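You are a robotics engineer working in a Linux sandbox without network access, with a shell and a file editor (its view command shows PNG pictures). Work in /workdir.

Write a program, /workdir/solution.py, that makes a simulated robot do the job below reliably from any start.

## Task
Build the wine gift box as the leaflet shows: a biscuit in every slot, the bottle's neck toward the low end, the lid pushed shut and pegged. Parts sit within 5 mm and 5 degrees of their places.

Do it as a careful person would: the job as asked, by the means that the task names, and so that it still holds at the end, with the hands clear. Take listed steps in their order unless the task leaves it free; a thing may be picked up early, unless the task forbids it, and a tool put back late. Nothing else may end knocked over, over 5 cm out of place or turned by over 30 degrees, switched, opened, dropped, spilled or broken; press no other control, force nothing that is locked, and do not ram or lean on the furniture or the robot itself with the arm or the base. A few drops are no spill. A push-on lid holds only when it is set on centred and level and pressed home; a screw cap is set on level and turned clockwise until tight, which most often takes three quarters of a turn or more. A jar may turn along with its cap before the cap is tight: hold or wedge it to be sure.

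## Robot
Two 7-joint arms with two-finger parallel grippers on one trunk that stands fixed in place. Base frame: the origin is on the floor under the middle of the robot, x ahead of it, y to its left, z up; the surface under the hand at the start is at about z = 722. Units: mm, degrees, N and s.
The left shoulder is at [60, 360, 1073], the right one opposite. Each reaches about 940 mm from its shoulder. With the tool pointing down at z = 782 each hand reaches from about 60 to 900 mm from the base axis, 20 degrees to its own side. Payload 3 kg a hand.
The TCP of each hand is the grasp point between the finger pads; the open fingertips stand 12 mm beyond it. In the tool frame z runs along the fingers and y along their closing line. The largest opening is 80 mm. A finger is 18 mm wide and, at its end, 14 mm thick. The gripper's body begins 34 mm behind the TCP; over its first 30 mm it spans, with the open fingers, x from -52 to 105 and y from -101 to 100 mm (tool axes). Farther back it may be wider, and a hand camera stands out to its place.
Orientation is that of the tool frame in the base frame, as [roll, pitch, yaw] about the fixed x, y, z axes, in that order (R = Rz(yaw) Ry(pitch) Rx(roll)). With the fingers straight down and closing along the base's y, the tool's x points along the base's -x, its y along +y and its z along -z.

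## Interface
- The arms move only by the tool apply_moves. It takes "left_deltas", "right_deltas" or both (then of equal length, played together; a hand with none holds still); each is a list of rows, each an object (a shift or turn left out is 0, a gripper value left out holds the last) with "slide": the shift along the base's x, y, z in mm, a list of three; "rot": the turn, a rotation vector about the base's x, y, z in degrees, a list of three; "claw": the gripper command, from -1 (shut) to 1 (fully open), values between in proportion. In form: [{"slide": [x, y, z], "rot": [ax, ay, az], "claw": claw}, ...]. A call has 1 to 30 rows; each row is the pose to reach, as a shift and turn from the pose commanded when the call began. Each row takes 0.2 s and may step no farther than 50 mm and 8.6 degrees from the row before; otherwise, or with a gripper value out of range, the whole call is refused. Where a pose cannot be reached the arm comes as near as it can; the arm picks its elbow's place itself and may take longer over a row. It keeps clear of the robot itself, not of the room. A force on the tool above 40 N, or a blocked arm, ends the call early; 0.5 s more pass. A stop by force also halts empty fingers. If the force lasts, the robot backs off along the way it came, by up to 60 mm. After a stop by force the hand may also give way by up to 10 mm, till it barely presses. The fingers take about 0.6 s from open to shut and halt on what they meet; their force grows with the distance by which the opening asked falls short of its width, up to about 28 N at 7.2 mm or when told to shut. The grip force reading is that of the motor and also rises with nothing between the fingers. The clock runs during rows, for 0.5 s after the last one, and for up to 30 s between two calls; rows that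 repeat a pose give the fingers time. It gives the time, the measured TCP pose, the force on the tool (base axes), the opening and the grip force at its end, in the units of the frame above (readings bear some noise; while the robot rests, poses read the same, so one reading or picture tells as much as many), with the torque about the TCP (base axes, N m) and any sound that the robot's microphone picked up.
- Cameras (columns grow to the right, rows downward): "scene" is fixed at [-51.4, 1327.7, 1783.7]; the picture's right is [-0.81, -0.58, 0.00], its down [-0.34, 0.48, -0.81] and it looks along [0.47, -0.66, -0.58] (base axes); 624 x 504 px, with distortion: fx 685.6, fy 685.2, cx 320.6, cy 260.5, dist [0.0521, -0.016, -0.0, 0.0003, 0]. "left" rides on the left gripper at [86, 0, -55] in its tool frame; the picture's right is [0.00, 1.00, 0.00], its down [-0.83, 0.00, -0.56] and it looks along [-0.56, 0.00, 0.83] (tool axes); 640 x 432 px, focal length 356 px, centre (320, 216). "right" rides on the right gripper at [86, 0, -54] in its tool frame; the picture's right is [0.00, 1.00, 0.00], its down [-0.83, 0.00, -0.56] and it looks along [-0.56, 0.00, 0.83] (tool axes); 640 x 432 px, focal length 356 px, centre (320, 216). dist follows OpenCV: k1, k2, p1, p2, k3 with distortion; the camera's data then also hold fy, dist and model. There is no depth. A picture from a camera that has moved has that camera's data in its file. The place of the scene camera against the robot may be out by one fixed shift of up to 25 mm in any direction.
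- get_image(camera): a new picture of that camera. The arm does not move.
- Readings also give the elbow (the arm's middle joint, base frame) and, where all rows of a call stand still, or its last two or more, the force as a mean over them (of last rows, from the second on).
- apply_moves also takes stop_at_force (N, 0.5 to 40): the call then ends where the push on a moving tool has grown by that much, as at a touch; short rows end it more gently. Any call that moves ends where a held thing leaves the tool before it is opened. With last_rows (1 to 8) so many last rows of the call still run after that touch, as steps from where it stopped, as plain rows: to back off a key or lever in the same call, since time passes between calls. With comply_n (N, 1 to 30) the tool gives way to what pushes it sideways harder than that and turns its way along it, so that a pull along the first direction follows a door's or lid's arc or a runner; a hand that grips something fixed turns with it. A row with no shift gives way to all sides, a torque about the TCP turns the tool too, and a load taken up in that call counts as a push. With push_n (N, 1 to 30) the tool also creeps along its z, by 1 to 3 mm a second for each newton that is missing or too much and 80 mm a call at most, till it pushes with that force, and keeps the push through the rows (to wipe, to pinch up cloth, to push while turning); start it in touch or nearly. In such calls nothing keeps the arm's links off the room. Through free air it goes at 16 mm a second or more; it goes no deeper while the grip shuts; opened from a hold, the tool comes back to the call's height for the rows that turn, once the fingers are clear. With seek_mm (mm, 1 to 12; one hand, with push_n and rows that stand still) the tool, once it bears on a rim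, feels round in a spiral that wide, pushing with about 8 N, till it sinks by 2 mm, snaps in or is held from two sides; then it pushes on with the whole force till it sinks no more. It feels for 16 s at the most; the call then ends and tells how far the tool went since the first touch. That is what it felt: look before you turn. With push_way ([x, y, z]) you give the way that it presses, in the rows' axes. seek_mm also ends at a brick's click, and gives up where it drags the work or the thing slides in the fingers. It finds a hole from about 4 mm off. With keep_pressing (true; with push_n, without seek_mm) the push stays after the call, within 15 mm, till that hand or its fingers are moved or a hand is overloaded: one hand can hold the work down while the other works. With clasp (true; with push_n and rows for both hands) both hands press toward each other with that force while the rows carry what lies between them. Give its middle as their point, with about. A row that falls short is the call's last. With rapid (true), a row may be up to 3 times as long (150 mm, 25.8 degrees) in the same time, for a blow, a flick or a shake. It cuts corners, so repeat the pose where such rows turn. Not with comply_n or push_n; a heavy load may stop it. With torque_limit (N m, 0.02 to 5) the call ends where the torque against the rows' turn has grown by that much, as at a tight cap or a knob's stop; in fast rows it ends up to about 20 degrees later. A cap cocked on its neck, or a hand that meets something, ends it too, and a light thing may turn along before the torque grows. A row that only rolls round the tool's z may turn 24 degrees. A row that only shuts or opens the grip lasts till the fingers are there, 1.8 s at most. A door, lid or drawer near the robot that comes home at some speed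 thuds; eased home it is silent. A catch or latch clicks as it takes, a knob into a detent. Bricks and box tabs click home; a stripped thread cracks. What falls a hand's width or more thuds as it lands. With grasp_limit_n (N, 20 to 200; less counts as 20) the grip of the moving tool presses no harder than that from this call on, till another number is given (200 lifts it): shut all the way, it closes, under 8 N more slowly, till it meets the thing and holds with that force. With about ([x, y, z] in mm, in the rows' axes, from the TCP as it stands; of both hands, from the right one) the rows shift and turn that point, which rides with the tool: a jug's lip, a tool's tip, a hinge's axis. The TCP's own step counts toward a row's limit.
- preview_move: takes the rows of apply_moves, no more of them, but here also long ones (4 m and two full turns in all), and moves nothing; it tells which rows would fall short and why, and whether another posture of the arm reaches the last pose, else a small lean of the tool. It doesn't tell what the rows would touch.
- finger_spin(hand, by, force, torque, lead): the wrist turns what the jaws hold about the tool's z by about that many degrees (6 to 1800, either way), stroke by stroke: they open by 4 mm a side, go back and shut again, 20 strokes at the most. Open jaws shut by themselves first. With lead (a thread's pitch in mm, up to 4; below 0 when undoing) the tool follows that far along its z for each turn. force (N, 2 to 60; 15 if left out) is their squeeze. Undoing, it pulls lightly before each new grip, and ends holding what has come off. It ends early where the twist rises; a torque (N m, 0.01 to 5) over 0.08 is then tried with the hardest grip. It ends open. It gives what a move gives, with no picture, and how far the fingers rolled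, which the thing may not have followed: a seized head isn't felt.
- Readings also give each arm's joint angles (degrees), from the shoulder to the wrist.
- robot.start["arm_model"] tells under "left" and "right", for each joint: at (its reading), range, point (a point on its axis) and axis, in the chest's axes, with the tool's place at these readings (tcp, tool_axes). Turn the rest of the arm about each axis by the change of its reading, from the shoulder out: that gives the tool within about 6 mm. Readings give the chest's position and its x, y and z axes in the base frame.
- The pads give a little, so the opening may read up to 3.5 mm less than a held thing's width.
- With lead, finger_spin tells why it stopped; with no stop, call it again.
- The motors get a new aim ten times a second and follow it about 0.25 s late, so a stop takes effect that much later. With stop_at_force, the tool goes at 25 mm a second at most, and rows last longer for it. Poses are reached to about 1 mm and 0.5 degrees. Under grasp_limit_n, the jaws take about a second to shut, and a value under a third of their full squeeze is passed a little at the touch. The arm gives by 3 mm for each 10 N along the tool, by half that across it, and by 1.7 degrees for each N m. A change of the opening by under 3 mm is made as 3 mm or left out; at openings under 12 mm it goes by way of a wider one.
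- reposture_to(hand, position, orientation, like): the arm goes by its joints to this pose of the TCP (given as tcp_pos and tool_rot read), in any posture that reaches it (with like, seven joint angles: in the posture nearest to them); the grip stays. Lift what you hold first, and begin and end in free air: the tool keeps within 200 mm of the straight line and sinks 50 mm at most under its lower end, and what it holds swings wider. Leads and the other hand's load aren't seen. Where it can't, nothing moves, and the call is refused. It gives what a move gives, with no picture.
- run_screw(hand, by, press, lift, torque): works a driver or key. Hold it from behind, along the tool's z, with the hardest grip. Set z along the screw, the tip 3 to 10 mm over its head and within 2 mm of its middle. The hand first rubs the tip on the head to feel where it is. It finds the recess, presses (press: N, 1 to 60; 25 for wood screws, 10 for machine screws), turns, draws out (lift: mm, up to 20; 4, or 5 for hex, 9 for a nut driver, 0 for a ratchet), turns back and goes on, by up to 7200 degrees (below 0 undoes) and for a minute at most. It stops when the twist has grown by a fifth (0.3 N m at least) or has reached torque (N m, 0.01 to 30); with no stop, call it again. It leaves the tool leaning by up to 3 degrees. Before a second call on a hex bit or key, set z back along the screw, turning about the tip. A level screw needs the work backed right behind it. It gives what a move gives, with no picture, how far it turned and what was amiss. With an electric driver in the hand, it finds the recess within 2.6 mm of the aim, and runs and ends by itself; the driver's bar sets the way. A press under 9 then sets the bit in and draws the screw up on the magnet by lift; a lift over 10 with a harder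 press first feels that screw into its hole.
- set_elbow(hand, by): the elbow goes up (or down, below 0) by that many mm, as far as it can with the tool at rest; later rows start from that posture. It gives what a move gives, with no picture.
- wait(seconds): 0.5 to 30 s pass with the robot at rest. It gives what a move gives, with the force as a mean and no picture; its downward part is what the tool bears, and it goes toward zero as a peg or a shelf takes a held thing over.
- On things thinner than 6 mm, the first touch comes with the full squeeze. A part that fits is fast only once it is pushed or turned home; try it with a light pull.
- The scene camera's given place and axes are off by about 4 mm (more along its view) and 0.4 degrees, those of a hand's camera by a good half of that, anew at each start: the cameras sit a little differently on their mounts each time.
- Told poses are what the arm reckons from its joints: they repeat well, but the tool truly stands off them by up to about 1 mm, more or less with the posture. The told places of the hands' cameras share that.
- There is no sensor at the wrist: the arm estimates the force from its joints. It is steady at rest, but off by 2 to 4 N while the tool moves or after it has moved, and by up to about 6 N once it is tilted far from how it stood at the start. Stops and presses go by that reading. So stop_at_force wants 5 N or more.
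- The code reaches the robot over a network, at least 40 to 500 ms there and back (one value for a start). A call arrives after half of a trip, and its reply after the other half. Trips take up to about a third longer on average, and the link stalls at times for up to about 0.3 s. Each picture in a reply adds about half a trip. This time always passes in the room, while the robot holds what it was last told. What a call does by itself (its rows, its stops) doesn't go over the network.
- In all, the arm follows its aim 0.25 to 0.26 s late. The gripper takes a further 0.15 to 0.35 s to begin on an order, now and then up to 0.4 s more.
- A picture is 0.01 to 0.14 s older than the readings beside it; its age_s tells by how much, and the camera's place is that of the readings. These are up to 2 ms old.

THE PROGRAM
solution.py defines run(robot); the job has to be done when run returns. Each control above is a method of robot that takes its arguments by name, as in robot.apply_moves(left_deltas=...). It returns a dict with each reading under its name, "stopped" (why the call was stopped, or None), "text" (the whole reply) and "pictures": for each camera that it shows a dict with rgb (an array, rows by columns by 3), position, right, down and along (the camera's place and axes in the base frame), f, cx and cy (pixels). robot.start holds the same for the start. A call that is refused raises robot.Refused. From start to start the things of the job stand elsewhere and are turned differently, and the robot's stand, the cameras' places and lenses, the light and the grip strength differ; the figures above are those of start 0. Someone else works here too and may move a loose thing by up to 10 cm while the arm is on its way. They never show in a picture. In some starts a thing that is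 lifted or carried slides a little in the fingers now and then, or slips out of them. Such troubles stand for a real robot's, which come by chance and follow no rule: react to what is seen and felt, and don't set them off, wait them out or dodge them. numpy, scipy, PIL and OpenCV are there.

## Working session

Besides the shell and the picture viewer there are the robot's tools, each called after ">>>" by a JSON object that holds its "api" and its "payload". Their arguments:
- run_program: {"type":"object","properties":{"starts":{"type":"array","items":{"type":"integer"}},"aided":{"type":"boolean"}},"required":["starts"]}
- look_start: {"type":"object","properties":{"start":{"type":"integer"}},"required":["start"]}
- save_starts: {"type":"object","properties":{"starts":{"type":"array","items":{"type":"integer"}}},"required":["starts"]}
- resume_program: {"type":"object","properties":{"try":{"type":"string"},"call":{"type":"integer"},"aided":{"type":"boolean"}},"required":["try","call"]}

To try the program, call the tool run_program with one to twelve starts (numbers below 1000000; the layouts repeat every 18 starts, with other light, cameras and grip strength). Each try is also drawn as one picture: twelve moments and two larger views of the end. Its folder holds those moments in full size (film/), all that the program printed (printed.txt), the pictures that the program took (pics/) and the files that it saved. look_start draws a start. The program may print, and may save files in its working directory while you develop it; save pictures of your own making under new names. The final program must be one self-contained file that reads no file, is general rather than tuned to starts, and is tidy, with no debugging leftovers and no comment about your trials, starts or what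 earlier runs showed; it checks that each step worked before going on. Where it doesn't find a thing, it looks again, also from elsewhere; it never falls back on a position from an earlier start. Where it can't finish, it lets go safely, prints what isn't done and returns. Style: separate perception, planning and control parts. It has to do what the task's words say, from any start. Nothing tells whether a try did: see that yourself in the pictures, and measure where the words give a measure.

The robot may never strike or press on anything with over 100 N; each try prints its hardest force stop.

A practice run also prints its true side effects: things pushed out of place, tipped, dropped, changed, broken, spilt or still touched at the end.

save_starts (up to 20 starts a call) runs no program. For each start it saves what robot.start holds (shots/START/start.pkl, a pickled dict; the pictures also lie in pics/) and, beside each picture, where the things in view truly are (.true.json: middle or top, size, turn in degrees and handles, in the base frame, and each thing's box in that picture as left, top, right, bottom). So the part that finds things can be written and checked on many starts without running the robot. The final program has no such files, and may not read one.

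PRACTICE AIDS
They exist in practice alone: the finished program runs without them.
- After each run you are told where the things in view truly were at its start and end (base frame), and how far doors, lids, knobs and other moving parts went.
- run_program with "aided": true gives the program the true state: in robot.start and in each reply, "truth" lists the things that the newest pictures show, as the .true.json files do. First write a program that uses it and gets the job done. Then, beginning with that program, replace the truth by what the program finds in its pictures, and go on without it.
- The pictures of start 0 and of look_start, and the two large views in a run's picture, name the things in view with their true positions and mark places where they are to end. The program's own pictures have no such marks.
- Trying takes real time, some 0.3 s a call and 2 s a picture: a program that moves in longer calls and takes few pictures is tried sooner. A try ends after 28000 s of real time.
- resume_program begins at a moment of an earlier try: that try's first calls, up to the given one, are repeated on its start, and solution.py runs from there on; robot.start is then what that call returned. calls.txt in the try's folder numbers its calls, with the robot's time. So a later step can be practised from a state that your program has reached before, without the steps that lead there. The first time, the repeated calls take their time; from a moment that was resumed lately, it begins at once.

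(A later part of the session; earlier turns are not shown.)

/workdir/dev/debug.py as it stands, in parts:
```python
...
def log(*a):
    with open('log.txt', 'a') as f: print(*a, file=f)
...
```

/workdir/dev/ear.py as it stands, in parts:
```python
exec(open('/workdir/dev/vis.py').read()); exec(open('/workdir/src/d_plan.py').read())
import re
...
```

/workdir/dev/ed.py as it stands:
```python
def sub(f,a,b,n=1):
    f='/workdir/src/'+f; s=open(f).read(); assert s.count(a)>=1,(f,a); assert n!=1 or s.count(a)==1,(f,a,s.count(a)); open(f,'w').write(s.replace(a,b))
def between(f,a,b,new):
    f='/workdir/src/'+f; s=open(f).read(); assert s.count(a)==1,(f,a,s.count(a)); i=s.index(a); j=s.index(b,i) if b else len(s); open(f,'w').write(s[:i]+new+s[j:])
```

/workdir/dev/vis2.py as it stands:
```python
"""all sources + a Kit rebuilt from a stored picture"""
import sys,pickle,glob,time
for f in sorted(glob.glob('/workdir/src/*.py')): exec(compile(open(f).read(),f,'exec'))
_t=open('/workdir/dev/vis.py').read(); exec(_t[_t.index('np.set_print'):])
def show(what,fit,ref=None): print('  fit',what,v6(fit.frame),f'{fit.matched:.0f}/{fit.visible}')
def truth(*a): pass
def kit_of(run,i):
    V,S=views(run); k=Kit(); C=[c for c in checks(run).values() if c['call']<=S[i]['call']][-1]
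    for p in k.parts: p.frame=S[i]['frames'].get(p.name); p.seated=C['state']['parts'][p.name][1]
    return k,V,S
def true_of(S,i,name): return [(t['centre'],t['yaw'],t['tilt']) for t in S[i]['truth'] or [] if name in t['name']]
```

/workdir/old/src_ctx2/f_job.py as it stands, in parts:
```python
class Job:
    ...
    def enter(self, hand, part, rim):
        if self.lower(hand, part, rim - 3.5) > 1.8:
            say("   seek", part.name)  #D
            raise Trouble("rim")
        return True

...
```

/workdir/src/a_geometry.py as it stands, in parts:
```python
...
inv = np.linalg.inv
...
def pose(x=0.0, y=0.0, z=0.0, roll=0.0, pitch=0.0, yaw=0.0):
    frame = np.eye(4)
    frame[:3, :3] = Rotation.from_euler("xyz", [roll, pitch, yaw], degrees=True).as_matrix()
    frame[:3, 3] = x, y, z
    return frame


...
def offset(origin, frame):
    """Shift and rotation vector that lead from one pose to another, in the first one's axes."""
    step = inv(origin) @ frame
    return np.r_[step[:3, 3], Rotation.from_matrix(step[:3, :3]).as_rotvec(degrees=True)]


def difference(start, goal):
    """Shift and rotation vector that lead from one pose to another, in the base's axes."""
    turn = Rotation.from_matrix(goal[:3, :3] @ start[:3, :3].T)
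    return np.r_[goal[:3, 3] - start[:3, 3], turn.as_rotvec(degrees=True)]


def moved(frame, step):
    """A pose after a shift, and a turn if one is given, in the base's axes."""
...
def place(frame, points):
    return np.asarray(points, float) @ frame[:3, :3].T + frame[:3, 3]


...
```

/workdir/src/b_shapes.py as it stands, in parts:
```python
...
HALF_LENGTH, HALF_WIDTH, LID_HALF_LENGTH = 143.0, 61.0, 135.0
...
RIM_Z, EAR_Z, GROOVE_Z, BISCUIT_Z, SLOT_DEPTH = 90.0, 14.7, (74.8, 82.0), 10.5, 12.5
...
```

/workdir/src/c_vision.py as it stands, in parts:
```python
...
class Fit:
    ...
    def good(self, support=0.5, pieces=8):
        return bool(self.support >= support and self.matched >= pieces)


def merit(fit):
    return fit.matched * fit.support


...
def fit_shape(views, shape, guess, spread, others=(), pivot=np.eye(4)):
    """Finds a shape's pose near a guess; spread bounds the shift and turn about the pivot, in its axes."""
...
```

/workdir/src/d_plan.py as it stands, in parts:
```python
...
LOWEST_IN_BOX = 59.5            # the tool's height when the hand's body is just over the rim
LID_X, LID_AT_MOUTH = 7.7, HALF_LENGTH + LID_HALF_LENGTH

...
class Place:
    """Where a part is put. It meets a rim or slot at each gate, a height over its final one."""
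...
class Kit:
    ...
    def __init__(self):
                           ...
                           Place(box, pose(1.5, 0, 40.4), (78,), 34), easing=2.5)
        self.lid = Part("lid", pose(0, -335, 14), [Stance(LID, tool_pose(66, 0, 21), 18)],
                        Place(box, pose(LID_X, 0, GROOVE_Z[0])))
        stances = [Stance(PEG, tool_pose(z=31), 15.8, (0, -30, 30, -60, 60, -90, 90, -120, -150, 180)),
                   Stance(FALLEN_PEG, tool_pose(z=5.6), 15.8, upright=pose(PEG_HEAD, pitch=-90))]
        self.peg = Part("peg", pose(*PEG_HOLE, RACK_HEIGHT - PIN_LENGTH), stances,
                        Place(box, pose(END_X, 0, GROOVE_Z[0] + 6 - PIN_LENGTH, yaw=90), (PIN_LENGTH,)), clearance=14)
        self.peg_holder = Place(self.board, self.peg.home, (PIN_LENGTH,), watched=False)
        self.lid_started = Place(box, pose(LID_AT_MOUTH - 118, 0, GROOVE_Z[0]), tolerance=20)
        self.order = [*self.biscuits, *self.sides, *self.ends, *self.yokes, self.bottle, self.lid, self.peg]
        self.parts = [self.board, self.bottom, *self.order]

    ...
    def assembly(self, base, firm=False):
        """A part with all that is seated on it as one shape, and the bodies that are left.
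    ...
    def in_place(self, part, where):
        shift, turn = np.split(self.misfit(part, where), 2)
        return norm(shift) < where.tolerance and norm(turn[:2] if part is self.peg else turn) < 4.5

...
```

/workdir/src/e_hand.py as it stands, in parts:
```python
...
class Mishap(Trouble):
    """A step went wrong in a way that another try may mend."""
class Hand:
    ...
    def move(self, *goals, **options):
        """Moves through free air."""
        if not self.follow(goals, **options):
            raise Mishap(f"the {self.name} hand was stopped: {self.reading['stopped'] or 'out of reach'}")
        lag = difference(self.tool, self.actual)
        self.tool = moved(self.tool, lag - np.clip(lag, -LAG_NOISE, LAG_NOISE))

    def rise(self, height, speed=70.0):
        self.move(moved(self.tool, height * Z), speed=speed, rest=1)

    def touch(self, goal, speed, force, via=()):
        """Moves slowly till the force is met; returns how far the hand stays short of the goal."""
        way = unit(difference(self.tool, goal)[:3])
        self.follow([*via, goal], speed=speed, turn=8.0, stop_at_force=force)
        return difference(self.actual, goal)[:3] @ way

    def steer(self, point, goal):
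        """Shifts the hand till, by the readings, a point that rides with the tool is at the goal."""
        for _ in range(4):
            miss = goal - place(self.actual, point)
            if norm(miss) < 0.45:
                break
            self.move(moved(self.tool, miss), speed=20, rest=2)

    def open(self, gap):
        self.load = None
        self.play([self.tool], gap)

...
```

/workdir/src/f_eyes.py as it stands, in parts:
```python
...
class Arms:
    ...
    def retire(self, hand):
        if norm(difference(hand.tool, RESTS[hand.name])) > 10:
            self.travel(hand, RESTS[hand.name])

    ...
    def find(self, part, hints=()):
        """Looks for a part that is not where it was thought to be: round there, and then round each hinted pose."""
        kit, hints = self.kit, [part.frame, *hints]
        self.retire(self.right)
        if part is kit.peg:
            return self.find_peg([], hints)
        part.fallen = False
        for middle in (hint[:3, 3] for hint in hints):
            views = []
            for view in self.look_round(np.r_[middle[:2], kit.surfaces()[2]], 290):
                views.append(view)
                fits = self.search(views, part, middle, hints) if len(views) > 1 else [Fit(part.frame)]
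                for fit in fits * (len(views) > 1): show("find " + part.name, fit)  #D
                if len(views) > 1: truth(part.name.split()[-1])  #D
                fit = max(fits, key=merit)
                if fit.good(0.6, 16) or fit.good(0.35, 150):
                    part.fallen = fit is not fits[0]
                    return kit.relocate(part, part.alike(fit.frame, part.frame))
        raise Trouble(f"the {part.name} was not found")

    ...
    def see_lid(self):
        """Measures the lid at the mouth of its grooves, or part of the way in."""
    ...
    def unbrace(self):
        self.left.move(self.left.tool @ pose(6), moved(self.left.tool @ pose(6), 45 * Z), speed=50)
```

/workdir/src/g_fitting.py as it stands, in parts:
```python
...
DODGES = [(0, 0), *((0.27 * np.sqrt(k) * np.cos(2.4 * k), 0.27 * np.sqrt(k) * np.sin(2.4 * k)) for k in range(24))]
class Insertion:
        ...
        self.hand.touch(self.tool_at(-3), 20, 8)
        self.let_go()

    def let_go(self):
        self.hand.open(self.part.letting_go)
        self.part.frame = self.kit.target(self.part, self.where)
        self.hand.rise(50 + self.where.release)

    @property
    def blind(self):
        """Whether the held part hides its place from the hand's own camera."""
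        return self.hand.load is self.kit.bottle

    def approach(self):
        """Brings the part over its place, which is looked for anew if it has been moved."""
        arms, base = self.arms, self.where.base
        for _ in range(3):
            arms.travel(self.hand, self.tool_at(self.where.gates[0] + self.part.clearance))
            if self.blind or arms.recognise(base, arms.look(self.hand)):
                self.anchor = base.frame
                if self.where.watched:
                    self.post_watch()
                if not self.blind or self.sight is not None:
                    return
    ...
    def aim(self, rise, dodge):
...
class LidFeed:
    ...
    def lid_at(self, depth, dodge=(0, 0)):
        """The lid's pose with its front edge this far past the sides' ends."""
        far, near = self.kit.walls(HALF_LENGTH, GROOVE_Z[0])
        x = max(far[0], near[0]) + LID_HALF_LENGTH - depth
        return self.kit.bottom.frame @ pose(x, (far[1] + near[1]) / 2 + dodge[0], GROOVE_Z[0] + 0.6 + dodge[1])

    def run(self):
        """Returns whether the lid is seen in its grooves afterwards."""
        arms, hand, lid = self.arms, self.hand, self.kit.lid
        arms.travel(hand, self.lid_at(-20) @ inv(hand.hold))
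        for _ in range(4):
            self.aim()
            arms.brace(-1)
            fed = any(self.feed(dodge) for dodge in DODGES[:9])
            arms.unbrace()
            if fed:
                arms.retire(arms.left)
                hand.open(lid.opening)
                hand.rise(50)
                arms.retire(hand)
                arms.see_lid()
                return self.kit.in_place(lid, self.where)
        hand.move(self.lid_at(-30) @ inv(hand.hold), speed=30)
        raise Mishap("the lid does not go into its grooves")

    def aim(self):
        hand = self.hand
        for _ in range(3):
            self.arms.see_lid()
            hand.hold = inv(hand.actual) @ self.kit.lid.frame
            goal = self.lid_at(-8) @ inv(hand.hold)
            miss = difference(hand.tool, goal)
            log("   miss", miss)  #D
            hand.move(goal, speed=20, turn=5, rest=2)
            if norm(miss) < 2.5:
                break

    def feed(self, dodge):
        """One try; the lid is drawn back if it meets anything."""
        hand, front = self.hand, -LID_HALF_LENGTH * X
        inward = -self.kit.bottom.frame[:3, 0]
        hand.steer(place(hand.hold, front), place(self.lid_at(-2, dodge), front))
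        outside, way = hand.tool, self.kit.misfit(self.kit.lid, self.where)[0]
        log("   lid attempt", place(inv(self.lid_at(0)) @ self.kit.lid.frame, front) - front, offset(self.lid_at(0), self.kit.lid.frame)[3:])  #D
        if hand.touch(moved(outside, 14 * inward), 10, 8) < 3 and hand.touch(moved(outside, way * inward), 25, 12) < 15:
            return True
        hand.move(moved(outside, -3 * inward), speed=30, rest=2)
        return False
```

```bash
cd /workdir; cat > /tmp/e.py <<'E'
exec(open('/workdir/dev/ed.py').read())
between('g_fitting.py','''            fed = any(self.feed(dodge) for dodge in DODGES[:9])''','''    def aim(self):''','''            fed = any(self.enter(dodge) for dodge in DODGES[:9]) and self.slide(LID_STARTED) < 18
            if not fed:
                self.slide(-8)
            arms.unbrace()
            if fed:
                arms.retire(arms.left)
                hand.open(lid.opening)
                hand.rise(50)
                arms.retire(hand)
                arms.see_lid()
                return self.kit.in_place(lid, self.where)
        self.slide(-30)
        raise Mishap("the lid does not go into its grooves")

''')
between('g_fitting.py','    def feed(self, dodge):',None,'''    def enter(self, dodge):
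        """One try at the mouth of the grooves; the lid is drawn back if it meets anything."""
        hand, front = self.hand, -LID_HALF_LENGTH * X
        outward = self.kit.bottom.frame[:3, 0]
        hand.steer(place(hand.hold, front), place(self.lid_at(-2, dodge), front))
        outside = hand.tool
        log("   lid attempt", place(inv(self.lid_at(0)) @ self.kit.lid.frame, front) - front, offset(self.lid_at(0), self.kit.lid.frame)[3:])  #D
        if hand.touch(moved(outside, -14 * outward), 10, 8) < 3:
            return True
        hand.move(moved(outside, 3 * outward), speed=30, rest=2)
        return False

    def slide(self, depth):
        """Slides the lid bit by bit, giving way to the grooves each time; returns how far it stays from this depth."""
        hand, lid = self.hand, self.kit.lid
        for _ in range(8):
            rest = offset(lid.frame, self.lid_at(depth))[0]
            if abs(rest) < 3:
                break
            hand.touch(moved(hand.eased, np.clip(rest, -27, 27) * self.kit.bottom.frame[:3, 0]), 25, 12)
        return abs(offset(lid.frame, self.lid_at(depth))[0])


''')
sub('e_hand.py','''    @property
    def gap(self):''','''    @property
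    def eased(self):
        """The commanded pose, shifted as far as the hand is held off it."""
        lag = difference(self.tool, self.actual)[:3]
        return moved(self.tool, lag - np.clip(lag, -0.6, 0.6))

    @property
    def gap(self):''')
sub('d_plan.py','LID_X, LID_AT_MOUTH = 7.7, HALF_LENGTH + LID_HALF_LENGTH','LID_X, LID_STARTED = 7.7, 118.0     # its place when shut, and how deep the right hand feeds it')
sub('d_plan.py','Place(box, pose(LID_AT_MOUTH - 118, 0, GROOVE_Z[0]), tolerance=20)','Place(box, pose(HALF_LENGTH + LID_HALF_LENGTH - LID_STARTED, 0, GROOVE_Z[0]), tolerance=25)')
sub('f_eyes.py','''                if fit.good(0.6, 16) or fit.good(0.35, 150):''','''                if fit.good(0.6, 16) or fit.good(0.35 if part is kit.bottom else 0.5, 150):''')
E
python3 /tmp/e.py; cat > /tmp/t4.py <<'E'
exec(open('/workdir/dev/vis2.py').read())
import re
for d in ['030_start69','030_start62','030_start65','030_start66','025_start33','023_start21']:
    L=open(f'/workdir/runs/{d}/log.txt').read().splitlines(); pics=[]; cases=[]; on=False
    for a,l in zip(L,L[1:]):
        m=re.match(r'#\d+ picture (\d+) left',a)
        if m: pics.append(int(m[1]))
        if a.startswith('== bottle'): on=True
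        if a.startswith('== shut'): on=False
        if on and m and l.startswith('   fit bottom'): cases.append(pics[-2:])
    for ii in cases[:5]:
        k,V,S=kit_of(d,ii[1]); vs=[V[i] for i in ii]; t0=time.time()
        whole,others=k.assembly(k.bottom)
        F=[fit_shape(vs,whole,k.bottom.frame@pose(x),(12,5,1.5,0,0,2),others) for x in (0,-40,-20,20,40)]
        print(d,ii,[t[0][1] for t in true_of(S,ii[0],'low box')],[(round(offset(k.bottom.frame,f.frame)[0]),round(merit(f)),round(f.support,2)) for f in F],round(time.time()-t0,1))
E
python3 /tmp/t4.py | sed 's/np.float64(\([^)]*\))/\1/g'
```

```text
030_start69 [144, 145] [54.0] [(0, 349, 0.8), (-36, 88, 0.44), (-9, 138, 0.52), (9, 150, 0.52), (49, 131, 0.5)] 3.6
030_start69 [146, 147] [54.0] [(-1, 327, 0.78), (-36, 83, 0.42), (-10, 125, 0.49), (8, 135, 0.49), (51, 118, 0.48)] 3.3
030_start69 [148, 149] [16.0] [(4, 107, 0.61), (-35, 77, 0.54), (-15, 93, 0.6), (31, 154, 0.71), (31, 154, 0.71)] 2.6
030_start69 [150, 151] [17.0] [(-1, 46, 0.32), (-43, 31, 0.39), (-33, 39, 0.38), (32, 76, 0.44), (37, 152, 0.62)] 2.6
030_start69 [154, 155] [16.0] [(-2, 48, 0.36), (-48, 28, 0.41), (-31, 36, 0.36), (28, 91, 0.49), (36, 150, 0.63)] 3.4
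030_start62 [149, 150] [54.0] [(0, 293, 0.73), (-35, 62, 0.37), (-10, 105, 0.45), (9, 118, 0.46), (51, 81, 0.39)] 3.7
030_start62 [151, 152] [54.0] [(0, 269, 0.71), (-35, 59, 0.36), (-9, 99, 0.44), (9, 117, 0.46), (39, 75, 0.39)] 3.5
030_start62 [153, 154] [53.0] [(0, 112, 0.65), (-39, 59, 0.48), (-11, 75, 0.54), (10, 71, 0.51), (41, 66, 0.47)] 2.4
030_start62 [155, 156] [54.0] [(0, 204, 0.63), (-40, 33, 0.27), (-9, 61, 0.35), (14, 41, 0.3), (28, 17, 0.2)] 3.5
030_start65 [148, 149] [55.0] [(-1, 283, 0.72), (-36, 80, 0.42), (-9, 111, 0.46), (9, 132, 0.49), (51, 113, 0.47)] 4.0
030_start65 [150, 151] [55.0] [(0, 300, 0.74), (-35, 91, 0.45), (-8, 131, 0.5), (10, 154, 0.54), (46, 116, 0.48)] 3.9
030_start65 [152, 153] [54.0] [(0, 140, 0.67), (-37, 69, 0.51), (-12, 96, 0.57), (10, 89, 0.52), (44, 86, 0.49)] 3.1
030_start65 [154, 155] [54.0] [(0, 195, 0.66), (-41, 45, 0.46), (-8, 69, 0.44), (17, 56, 0.36), (40, 39, 0.31)] 2.7
030_start65 [156, 157] [54.0] [(0, 180, 0.6), (-44, 35, 0.28), (-9, 67, 0.37), (15, 52, 0.33), (28, 37, 0.3)] 3.4
030_start66 [138, 139] [55.0] [(0, 333, 0.77), (-35, 79, 0.41), (-9, 122, 0.48), (9, 140, 0.5), (38, 106, 0.44)] 3.2
030_start66 [140, 141] [55.0] [(0, 318, 0.75), (-53, 61, 0.35), (-9, 121, 0.48), (10, 134, 0.49), (48, 113, 0.47)] 3.2
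030_start66 [142, 143] [54.0] [(0, 135, 0.64), (-38, 74, 0.51), (-11, 97, 0.56), (15, 80, 0.48), (43, 64, 0.41)] 2.6
030_start66 [144, 145] [55.0] [(0, 220, 0.69), (-46, 44, 0.45), (-9, 88, 0.48), (15, 64, 0.36), (40, 46, 0.33)] 2.7
030_start66 [146, 147] [55.0] [(0, 272, 0.72), (-44, 46, 0.31), (-8, 87, 0.41), (11, 80, 0.39), (26, 48, 0.33)] 3.0
025_start33 [136, 137] [54.0] [(0, 258, 0.7), (-37, 65, 0.38), (-10, 117, 0.48), (10, 125, 0.48), (40, 110, 0.48)] 3.3
025_start33 [138, 139] [54.0] [(0, 292, 0.74), (-38, 73, 0.4), (-10, 130, 0.51), (9, 145, 0.52), (39, 131, 0.52)] 3.1
025_start33 [140, 141] [54.0] [(0, 167, 0.78), (-38, 80, 0.58), (-11, 108, 0.64), (10, 102, 0.61), (41, 112, 0.61)] 2.4
025_start33 [142, 143] [54.0] [(-1, 192, 0.68), (-52, 27, 0.4), (-10, 79, 0.48), (14, 57, 0.35), (39, 47, 0.35)] 2.7
025_start33 [144, 145] [54.0] [(0, 257, 0.72), (-43, 28, 0.25), (-9, 67, 0.37), (13, 53, 0.33), (28, 31, 0.28)] 2.9
023_start21 [134, 137] [53.0] [(1, 337, 0.75), (-39, 141, 0.52), (-9, 184, 0.57), (10, 195, 0.56), (50, 146, 0.49)] 3.2
023_start21 [138, 139] [53.0] [(1, 369, 0.81), (-35, 123, 0.49), (-8, 205, 0.61), (9, 183, 0.56), (37, 150, 0.55)] 3.1
023_start21 [140, 141] [53.0] [(-1, 138, 0.63), (-41, 59, 0.5), (-8, 90, 0.52), (11, 88, 0.49), (35, 90, 0.48)] 2.4
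023_start21 [142, 143] [53.0] [(0, 135, 0.71), (-39, 66, 0.56), (-11, 94, 0.61), (20, 84, 0.49), (42, 75, 0.43)] 2.5
023_start21 [144, 145] [53.0] [(0, 59, 0.52), (-39, 28, 0.41), (-20, 39, 0.45), (17, 64, 0.49), (32, 49, 0.37)] 2.0
```

```bash
cd /workdir; wc -l src/*; cat dev/build.py; cat src/a_geometry.py src/b_shapes.py
```

```text
   83 src/a_geometry.py
  303 src/b_shapes.py
  370 src/c_vision.py
  299 src/d_plan.py
  143 src/e_hand.py
  245 src/f_eyes.py
  272 src/g_fitting.py
  189 src/h_job.py
 1904 total
"""build.py [final] | build.py [resume RUN LABEL] [stop LABEL] [extra FILE]"""
import sys,glob,re,pickle
a=sys.argv[1:]
src=''.join(open(f).read() for f in sorted(glob.glob('/workdir/src/*.py')))
if 'final' in a:
    src=''.join(l for l in src.splitlines(True) if not l.rstrip().endswith('#D')); src=re.sub(r'\bsay\(','print(',src)
else:
    res=None
    if 'resume' in a:
        run,label=a[a.index('resume')+1:][:2]; d=glob.glob(f'/workdir/runs/{run}*')[0]
        res=[c for c in pickle.load(open(d+'/checks.pkl','rb')) if c['label']==label][0]; res['arm_model']=None; print('resume',d.split('/')[-1],'call',res['call'])
    src+='\n'+open('/workdir/dev/debug.py').read()+f"\nRESUME={res!r}\nSTOP={(a[a.index('stop')+1] if 'stop' in a else None)!r}\n"
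    src+="_run=run\n"
    if 'extra' in a: src+=open(a[a.index('extra')+1]).read()
    src+="def run(robot): dev_run(robot,_run)\n"
open('/workdir/solution.py','w').write(src); compile(src,'solution.py','exec'); print(len(src.splitlines()),'lines')
"""Builds the wine gift box: bottom, biscuits, sides, ends, yokes, bottle, lid and peg."""
from contextlib import suppress
from copy import copy, deepcopy
from dataclasses import dataclass
from functools import partial
from itertools import chain, compress, islice, product

import cv2
import numpy as np
from scipy.ndimage import (binary_opening, gaussian_filter, gaussian_filter1d, maximum_filter, maximum_filter1d,
                           uniform_filter1d)
from scipy.optimize import least_squares
from scipy.spatial.transform import Rotation

# ======================================================================================
# Geometry: poses are 4 x 4 matrices, in mm and degrees
# ======================================================================================

X, Y, Z = np.eye(3)
inv = np.linalg.inv
norm = np.linalg.norm


def pose(x=0.0, y=0.0, z=0.0, roll=0.0, pitch=0.0, yaw=0.0):
    frame = np.eye(4)
    frame[:3, :3] = Rotation.from_euler("xyz", [roll, pitch, yaw], degrees=True).as_matrix()
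    frame[:3, 3] = x, y, z
    return frame


def nudge(step):
    """The pose for a shift and a rotation vector."""
    frame = np.eye(4)
    frame[:3, :3] = Rotation.from_rotvec(np.array(step[3:], float), degrees=True).as_matrix()
    frame[:3, 3] = step[:3]
    return frame


def offset(origin, frame):
    """Shift and rotation vector that lead from one pose to another, in the first one's axes."""
    step = inv(origin) @ frame
    return np.r_[step[:3, 3], Rotation.from_matrix(step[:3, :3]).as_rotvec(degrees=True)]


def difference(start, goal):
    """Shift and rotation vector that lead from one pose to another, in the base's axes."""
    turn = Rotation.from_matrix(goal[:3, :3] @ start[:3, :3].T)
    return np.r_[goal[:3, 3] - start[:3, 3], turn.as_rotvec(degrees=True)]


def moved(frame, step):
    """A pose after a shift, and a turn if one is given, in the base's axes."""
    frame = frame.copy()
    frame[:3, 3] += step[:3]
    if len(step) > 3:
        frame[:3, :3] = nudge(step)[:3, :3] @ frame[:3, :3]
    return frame


def at_height(frame, z):
    return moved(frame, Z * (z - frame[2, 3]))


def place(frame, points):
    return np.asarray(points, float) @ frame[:3, :3].T + frame[:3, 3]


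def unit(vectors):
    return vectors / (norm(vectors, axis=-1, keepdims=True) + 1e-12)


def heading(frame):
    return float(np.degrees(np.arctan2(frame[1, 0], frame[0, 0])))


def levelled(frame):
    return pose(*frame[:3, 3], yaw=heading(frame))


def wrapped(angle):
    return (angle + 180.0) % 360.0 - 180.0


# ======================================================================================
# Perception: what the kit's parts look like
# ======================================================================================

BRIGHT, DARK, EITHER = 1, -1, 0


class Shape:
    """A part's visible edges, cut into short pieces, and the blocks that it fills.

    An edge row holds start, end, the normal of its face, the way into that face,
    and whether the face looks brighter or darker than what lies beside it.
    """

    def __init__(self, piece=9.0):
        self.piece = piece
        self.edges = np.zeros((0, 13))
        self.blocks = []
        self.rods = []

    def block(self, x, y, z):
        self.blocks.append((np.eye(4), *np.array([sorted(x), sorted(y), sorted(z)], float).T))

    def rod(self, start, end, radius, tone=EITHER):
        self.rods.append((np.array(start, float), np.array(end, float), radius, tone))

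    def pieces(self, start, end, normal, inward, tone):
        count = max(1, round(norm(np.subtract(end, start)) / self.piece))
        cuts = np.linspace(start, end, count + 1)
        return np.c_[cuts[:-1], cuts[1:], np.tile(np.r_[normal, inward, tone], (count, 1))]

    def line(self, start, end, normal, inward, tone):
        self.edges = np.r_[self.edges, self.pieces(start, end, normal, inward, tone)]

    def face(self, corners, normal, tone=EITHER):
        """The rim of a flat face."""
        corners = np.array(corners, float)
        following = np.roll(corners, -1, axis=0)
        sense = np.sign(np.cross(corners, following).sum(0) @ normal)
        for start, end in zip(corners, following):
            self.line(start, end, normal, sense * unit(np.cross(normal, end - start)), tone)

    def top(self, x, y, z, tone):
        self.face([(x[0], y[0], z), (x[1], y[0], z), (x[1], y[1], z), (x[0], y[1], z)], Z, tone)

    def disc(self, x, y, z, radius, tone):
        angles = np.radians(np.arange(0, 360, 30))
        self.face([(x + radius * np.cos(a), y + radius * np.sin(a), z) for a in angles], Z, tone)

    def hoop(self, x, radius, inward, tone):
        """The upper part of a ring round the x axis."""
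        ring = np.array([(0, np.sin(a), np.cos(a)) for a in np.radians(np.arange(-60, 61, 15 if radius > 10 else 30))])
        for start, end in zip(ring, ring[1:]):
            self.line(x * X + radius * start, x * X + radius * end, unit(start + end), inward, tone)

    def broad_faces(self, half_profile, half_thickness):
        """Both faces of an upright plate whose profile is mirrored in x."""
        profile = [*half_profile, *((-x, z) for x, z in reversed(half_profile) if x)]
        for way in (-1, 1):
            self.face([(x, way * half_thickness, z) for x, z in profile], way * Y)

    def narrow_faces(self, x, y, z):
        """The upright edges of a plate's two narrow faces."""
        for way in (-1, 1):
            for edge, inward in ((y[0], Y), (y[1], -Y)):
                self.line((way * x, edge, z[0]), (way * x, edge, z[1]), way * X, inward, EITHER)

    def lengthwise(self):
        """The shape with only those edges that stay where they are when it slides along x."""
        shape = copy(self)
        shape.edges = self.edges[norm(self.edges[:, 4:6] - self.edges[:, 1:3], axis=1) < 0.01]
        return shape

    def edges_from(self, eye):
        """All edges, with the outlines that the round parts have from this point."""
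        edges = [self.edges]
        for start, end, radius, tone in self.rods:
            axis = unit(end - start)
            toward = eye - start - axis * ((eye - start) @ axis)
            cosine = min(radius / (norm(toward) + 1e-9), 1.0)
            for way in (-1, 1):
                out = cosine * unit(toward) + way * np.sqrt(1 - cosine ** 2) * np.cross(axis, unit(toward))
                edges.append(self.pieces(start + radius * out, end + radius * out, unit(toward), -out, tone))
        return np.concatenate(edges)

    def hull(self, spacing=8.0):
        """Points all over the blocks' surfaces."""
        points = []
        for _, low, high in self.blocks:
            axes = [np.linspace(a, b, int(np.ceil((b - a) / spacing)) + 1) for a, b in zip(low, high)]
            grid = np.stack(np.meshgrid(*axes), -1).reshape(-1, 3)
            points.append(grid[((grid == low) | (grid == high)).any(1)])
        return np.concatenate(points)

    @property
    def foot(self):
        """How high its frame is over what it stands on."""
        return -min(low[2] for _, low, _ in self.blocks)


class Group:
    """Several posed shapes taken as one, in the frame of a given origin."""

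    def __init__(self, bodies, origin):
        self.members = [(shape, inv(origin) @ frame) for shape, frame in bodies]
        self.blocks = [(frame @ own, low, high) for shape, frame in self.members for own, low, high in shape.blocks]

    def edges_from(self, eye):
        rows = []
        for shape, frame in self.members:
            edges, turn = shape.edges_from(place(inv(frame), eye)), frame[:3, :3].T
            rows.append(np.c_[place(frame, edges[:, :3]), place(frame, edges[:, 3:6]),
                              edges[:, 6:9] @ turn, edges[:, 9:12] @ turn, edges[:, 12]])
        return np.concatenate(rows)


def span(half, middle=0.0):
    return middle - half, middle + half


# The box's frame lies in the middle of the bottom's top face, with x toward the low end.
BOARD_THICKNESS, BOTTOM_THICKNESS, RACK_HEIGHT = 12.0, 18.0, 16.0
HALF_LENGTH, HALF_WIDTH, LID_HALF_LENGTH = 143.0, 61.0, 135.0
SIDE_Y, SIDE_SLOT_X, END_X, YOKE_X = 53.5, 85.0, 135.5, 72.0
RIM_Z, EAR_Z, GROOVE_Z, BISCUIT_Z, SLOT_DEPTH = 90.0, 14.7, (74.8, 82.0), 10.5, 12.5
PIN_LENGTH, PEG_HEAD, PEG_LENGTH, PEG_HOLE = 15.0, 24.0, 33.0, (-50.0, -100.0)


def board_shape():
    shape = Shape(piece=16.0)
    shape.top(span(160), span(400), 0, DARK)
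    shape.block(span(160), span(400), (-BOARD_THICKNESS, 0))
    shape.top(span(38, -50), span(130, 5), RACK_HEIGHT, DARK)
    shape.disc(*PEG_HOLE, RACK_HEIGHT, 3.5, DARK)
    shape.block(span(38, -50), span(130, 5), (0, RACK_HEIGHT))
    return shape


def bottom_shape():
    shape = Shape()
    shape.top(span(143), span(61), 0, BRIGHT)
    shape.block(span(143), span(61), (-BOTTOM_THICKNESS, 0))
    shape.narrow_faces(143, span(61), (-BOTTOM_THICKNESS, 0))
    for way in (-1, 1):
        shape.line((way * 143, -61, -BOTTOM_THICKNESS), (way * 143, 61, -BOTTOM_THICKNESS), way * X, Z, EITHER)
        shape.top(span(2.25, way * END_X), span(31.5), 0, DARK)
        for y in (-SIDE_Y, SIDE_Y):
            shape.top(span(31.5, way * SIDE_SLOT_X), span(2.25, y), 0, DARK)
    return shape


def biscuit_rim(along):
    return np.sqrt(39.84 ** 2 - along ** 2) - 28.34


def biscuit_shape():
    shape = Shape()
    xs = np.linspace(-24, 24, 9)
    rim = np.c_[xs, np.zeros(9), biscuit_rim(xs)]
    for start, end in zip(rim, rim[1:]):
        normal = unit(np.cross(end - start, Y))
        for way in (-1, 1):
            shape.line(start + 2 * way * Y, end + 2 * way * Y, normal, -way * Y, EITHER)
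            shape.line(2 * way * Y - start, 2 * way * Y - end, way * Y, normal, EITHER)
    for length, height in ((24, 3.4), (14, 8.9), (4, 11.3)):
        shape.block(span(length), span(2), span(height))
    return shape


def fallen_biscuit_shape():
    """It lies flat, with its length along y."""
    shape = Shape()
    rim = [(way * biscuit_rim(y), way * y, 2) for way in (-1, 1) for y in np.arange(-28, 28, 5.6)]
    shape.face(rim, Z)
    shape.block(span(8), span(18), span(2))
    return shape


def side_shape():
    """The trim is on the -y face."""
    shape = Shape()
    grooves = [(x + dx, y, RIM_Z) for x in (YOKE_X, -YOKE_X) for dx, y in ((5, 7.5), (5, 3.5), (-5, 3.5), (-5, 7.5))]
    shape.face([(-143, -7.5, RIM_Z), (143, -7.5, RIM_Z), (143, 7.5, RIM_Z), *grooves, (-143, 7.5, RIM_Z)], Z, BRIGHT)
    for way in (-1, 1):
        shape.line((way * 143, 7.5, 0), (way * 143, 7.5, GROOVE_Z[0]), Y, -way * X, EITHER)
        shape.line((way * 143, -7.5, 0), (way * 143, -7.5, RIM_Z), way * X, Y, BRIGHT)
        shape.line((way * 143, 7.5, 0), (way * 143, 7.5, GROOVE_Z[0]), unit(way * X - Y), -Y, EITHER)
        shape.line((way * 143, -10, 0), (way * 143, -10, RIM_Z), unit(-way * X - Y / 4), -way * X, DARK)
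        for y, facing in ((-10, way), (-7.5, -way)):
            shape.line((way * 131, y, 0), (way * 131, y, 78), unit(facing * X - Y / 4), way * X, DARK)
        for edge in (-1, 1):
            x = way * YOKE_X + 4.9 * edge
            shape.line((x, 7.5, 18), (x, 7.5, 72), Y, edge * X, EITHER)
    shape.line((-131, -10, 78), (131, -10, 78), -Y, Z, DARK)
    shape.line((-125, -7.5, 0), (125, -7.5, 0), -Y, Z, EITHER)
    shape.line((-143, 7.5, 0), (143, 7.5, 0), Y, Z, EITHER)
    shape.line((-143, 7.5, GROOVE_Z[1]), (143, 7.5, GROOVE_Z[1]), Y, Z, BRIGHT)
    shape.block(span(143), (-7.5, 3.5), (0, RIM_Z))
    shape.block(span(143), (-10, -7.5), (78, RIM_Z))
    for x in ((-143, -77), (-67, 67), (77, 143)):
        shape.block(x, (3.5, 7.5), (0, RIM_Z))
    return shape


def end_shape(height, holed):
    shape = Shape(piece=7.0)
    shape.top(span(45.5), span(7.5), height, BRIGHT)
    shape.broad_faces([(45.5, 0), (45.5, height)], 7.5)
    shape.narrow_faces(45.5, span(7.5), (0, height))
    shape.block(span(45.5), span(7.5), (0, height))
    if holed:
        shape.disc(0, 0, height, 3.75, DARK)
    return shape


def yoke_shape(height, horn, radius, floor):
    shape = Shape(piece=6.0)
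    cradle = [(radius * np.sin(a), floor + radius * (1 - np.cos(a))) for a in np.radians([75, 60, 45, 30, 15, 0])]
    shape.broad_faces([(0, 0), (45.2, 0), (45.2, EAR_Z), (49.2, EAR_Z), (49.2, height), (horn, height), *cradle], 4.5)
    shape.narrow_faces(49.2, span(4.4), (EAR_Z + 2, height))
    for way in (-1, 1):
        shape.top((way * horn, way * 49.2), span(4.4), height, EITHER)
        shape.block((way * horn, way * 49.2), span(4.4), (EAR_Z, height))
    shape.block(span(45.2), span(4.4), (0, floor))
    return shape


def bottle_shape():
    """The neck points along x."""
    shape = Shape(piece=12.0)
    shape.rod((-115, 0, 0), (22, 0, 0), 28.5)
    shape.rod((64, 0, 0), (118, 0, 0), 13.2)
    shape.hoop(-82, 28.5, X, BRIGHT)
    shape.hoop(-11, 28.5, -X, BRIGHT)
    shape.hoop(82, 13.2, X, EITHER)
    for width, height in ((20, 20), (27, 8), (8, 27)):
        shape.block((-120, 30), span(width), span(height))
    shape.block((30, 120), span(9), span(9))
    return shape


def lid_shape():
    shape = Shape(piece=10.0)
    shape.line((135, -49.5, 6), (135, 49.5, 6), Z, -X, EITHER)
    shape.line((-135, -49.5, 6), (-135, 49.5, 6), Z, X, BRIGHT)
    for way in (-1, 1):
        shape.line((-135, way * 49.5, 6), (135, way * 49.5, 6), Z, -way * Y, BRIGHT)
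    shape.disc(127.5, 0, 6, 4, DARK)
    shape.top(span(34, 45), span(8), 22, DARK)
    shape.block(span(135), span(49.5), (0, 6))
    shape.block(span(35, 45), span(9), (6, 22))
    return shape


def peg_shape():
    shape = Shape(piece=4.0)
    shape.rod((0, 0, PIN_LENGTH + 1), (0, 0, PEG_LENGTH - 3), 7.9)
    shape.rod((0, 0, 2), (0, 0, PIN_LENGTH - 1), 2.75)
    shape.disc(0, 0, PEG_LENGTH, 6.2, EITHER)
    shape.block(span(5.5), span(5.5), (PIN_LENGTH, PEG_LENGTH))
    shape.block(span(1.9), span(1.9), (0, PIN_LENGTH))
    return shape


def fallen_peg_shape():
    """It lies on its head, with the pin along x."""
    shape = Shape(piece=4.0)
    shape.rod((-6, 0, 0), (8, 0, 0), 7.9)
    shape.rod((11, 0, 0), (23, 0, 0), 2.75)
    shape.hoop(-9, 6.2, X, EITHER)
    shape.hoop(9, 7.9, -X, EITHER)
    shape.block(span(7), span(4), span(7.9))
    return shape


def hand_shape(gap, margin=0.0):
    """Fingers, body, camera and wrist in the tool's frame."""
    shape = Shape()
    for way in (-1, 1):
        for z, thickness in (((-9, 12 + margin), 14.5), ((-17, -9), 21), ((-34, -17), 26.5)):
            shape.block(span(9 + margin), (way * (gap / 2 - margin / 2), way * (gap / 2 + thickness + margin)), z)
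    shape.block(span(23), span(101), (-70, -32))
    shape.block(span(32), span(101), (-115, -70))
    shape.block((-53, -23), span(18), (-85, -32))
    shape.block((55, 106), span(19), (-100, -32))
    shape.block(span(60), span(60), (-270, -115))
    return shape


def pad_shape(y):
    """The line where a finger's dark pad meets its pale body, in the tool's frame."""
    shape = Shape(piece=3.0)
    shape.line((8, y, 10.5), (8, y, -1.5), X, -np.sign(y) * Y, DARK)
    return shape


BOARD, BOTTOM, BISCUIT, SIDE = board_shape(), bottom_shape(), biscuit_shape(), side_shape()
TALL_END, LOW_END = end_shape(RIM_Z, False), end_shape(74, True)
BODY_YOKE, NECK_YOKE = yoke_shape(39.5, 31.7, 30, 11.6), yoke_shape(54.5, 17.8, 15.3, 27.5)
BOTTLE, LID, PEG = bottle_shape(), lid_shape(), peg_shape()
FALLEN_BISCUIT, FALLEN_PEG = fallen_biscuit_shape(), fallen_peg_shape()
```

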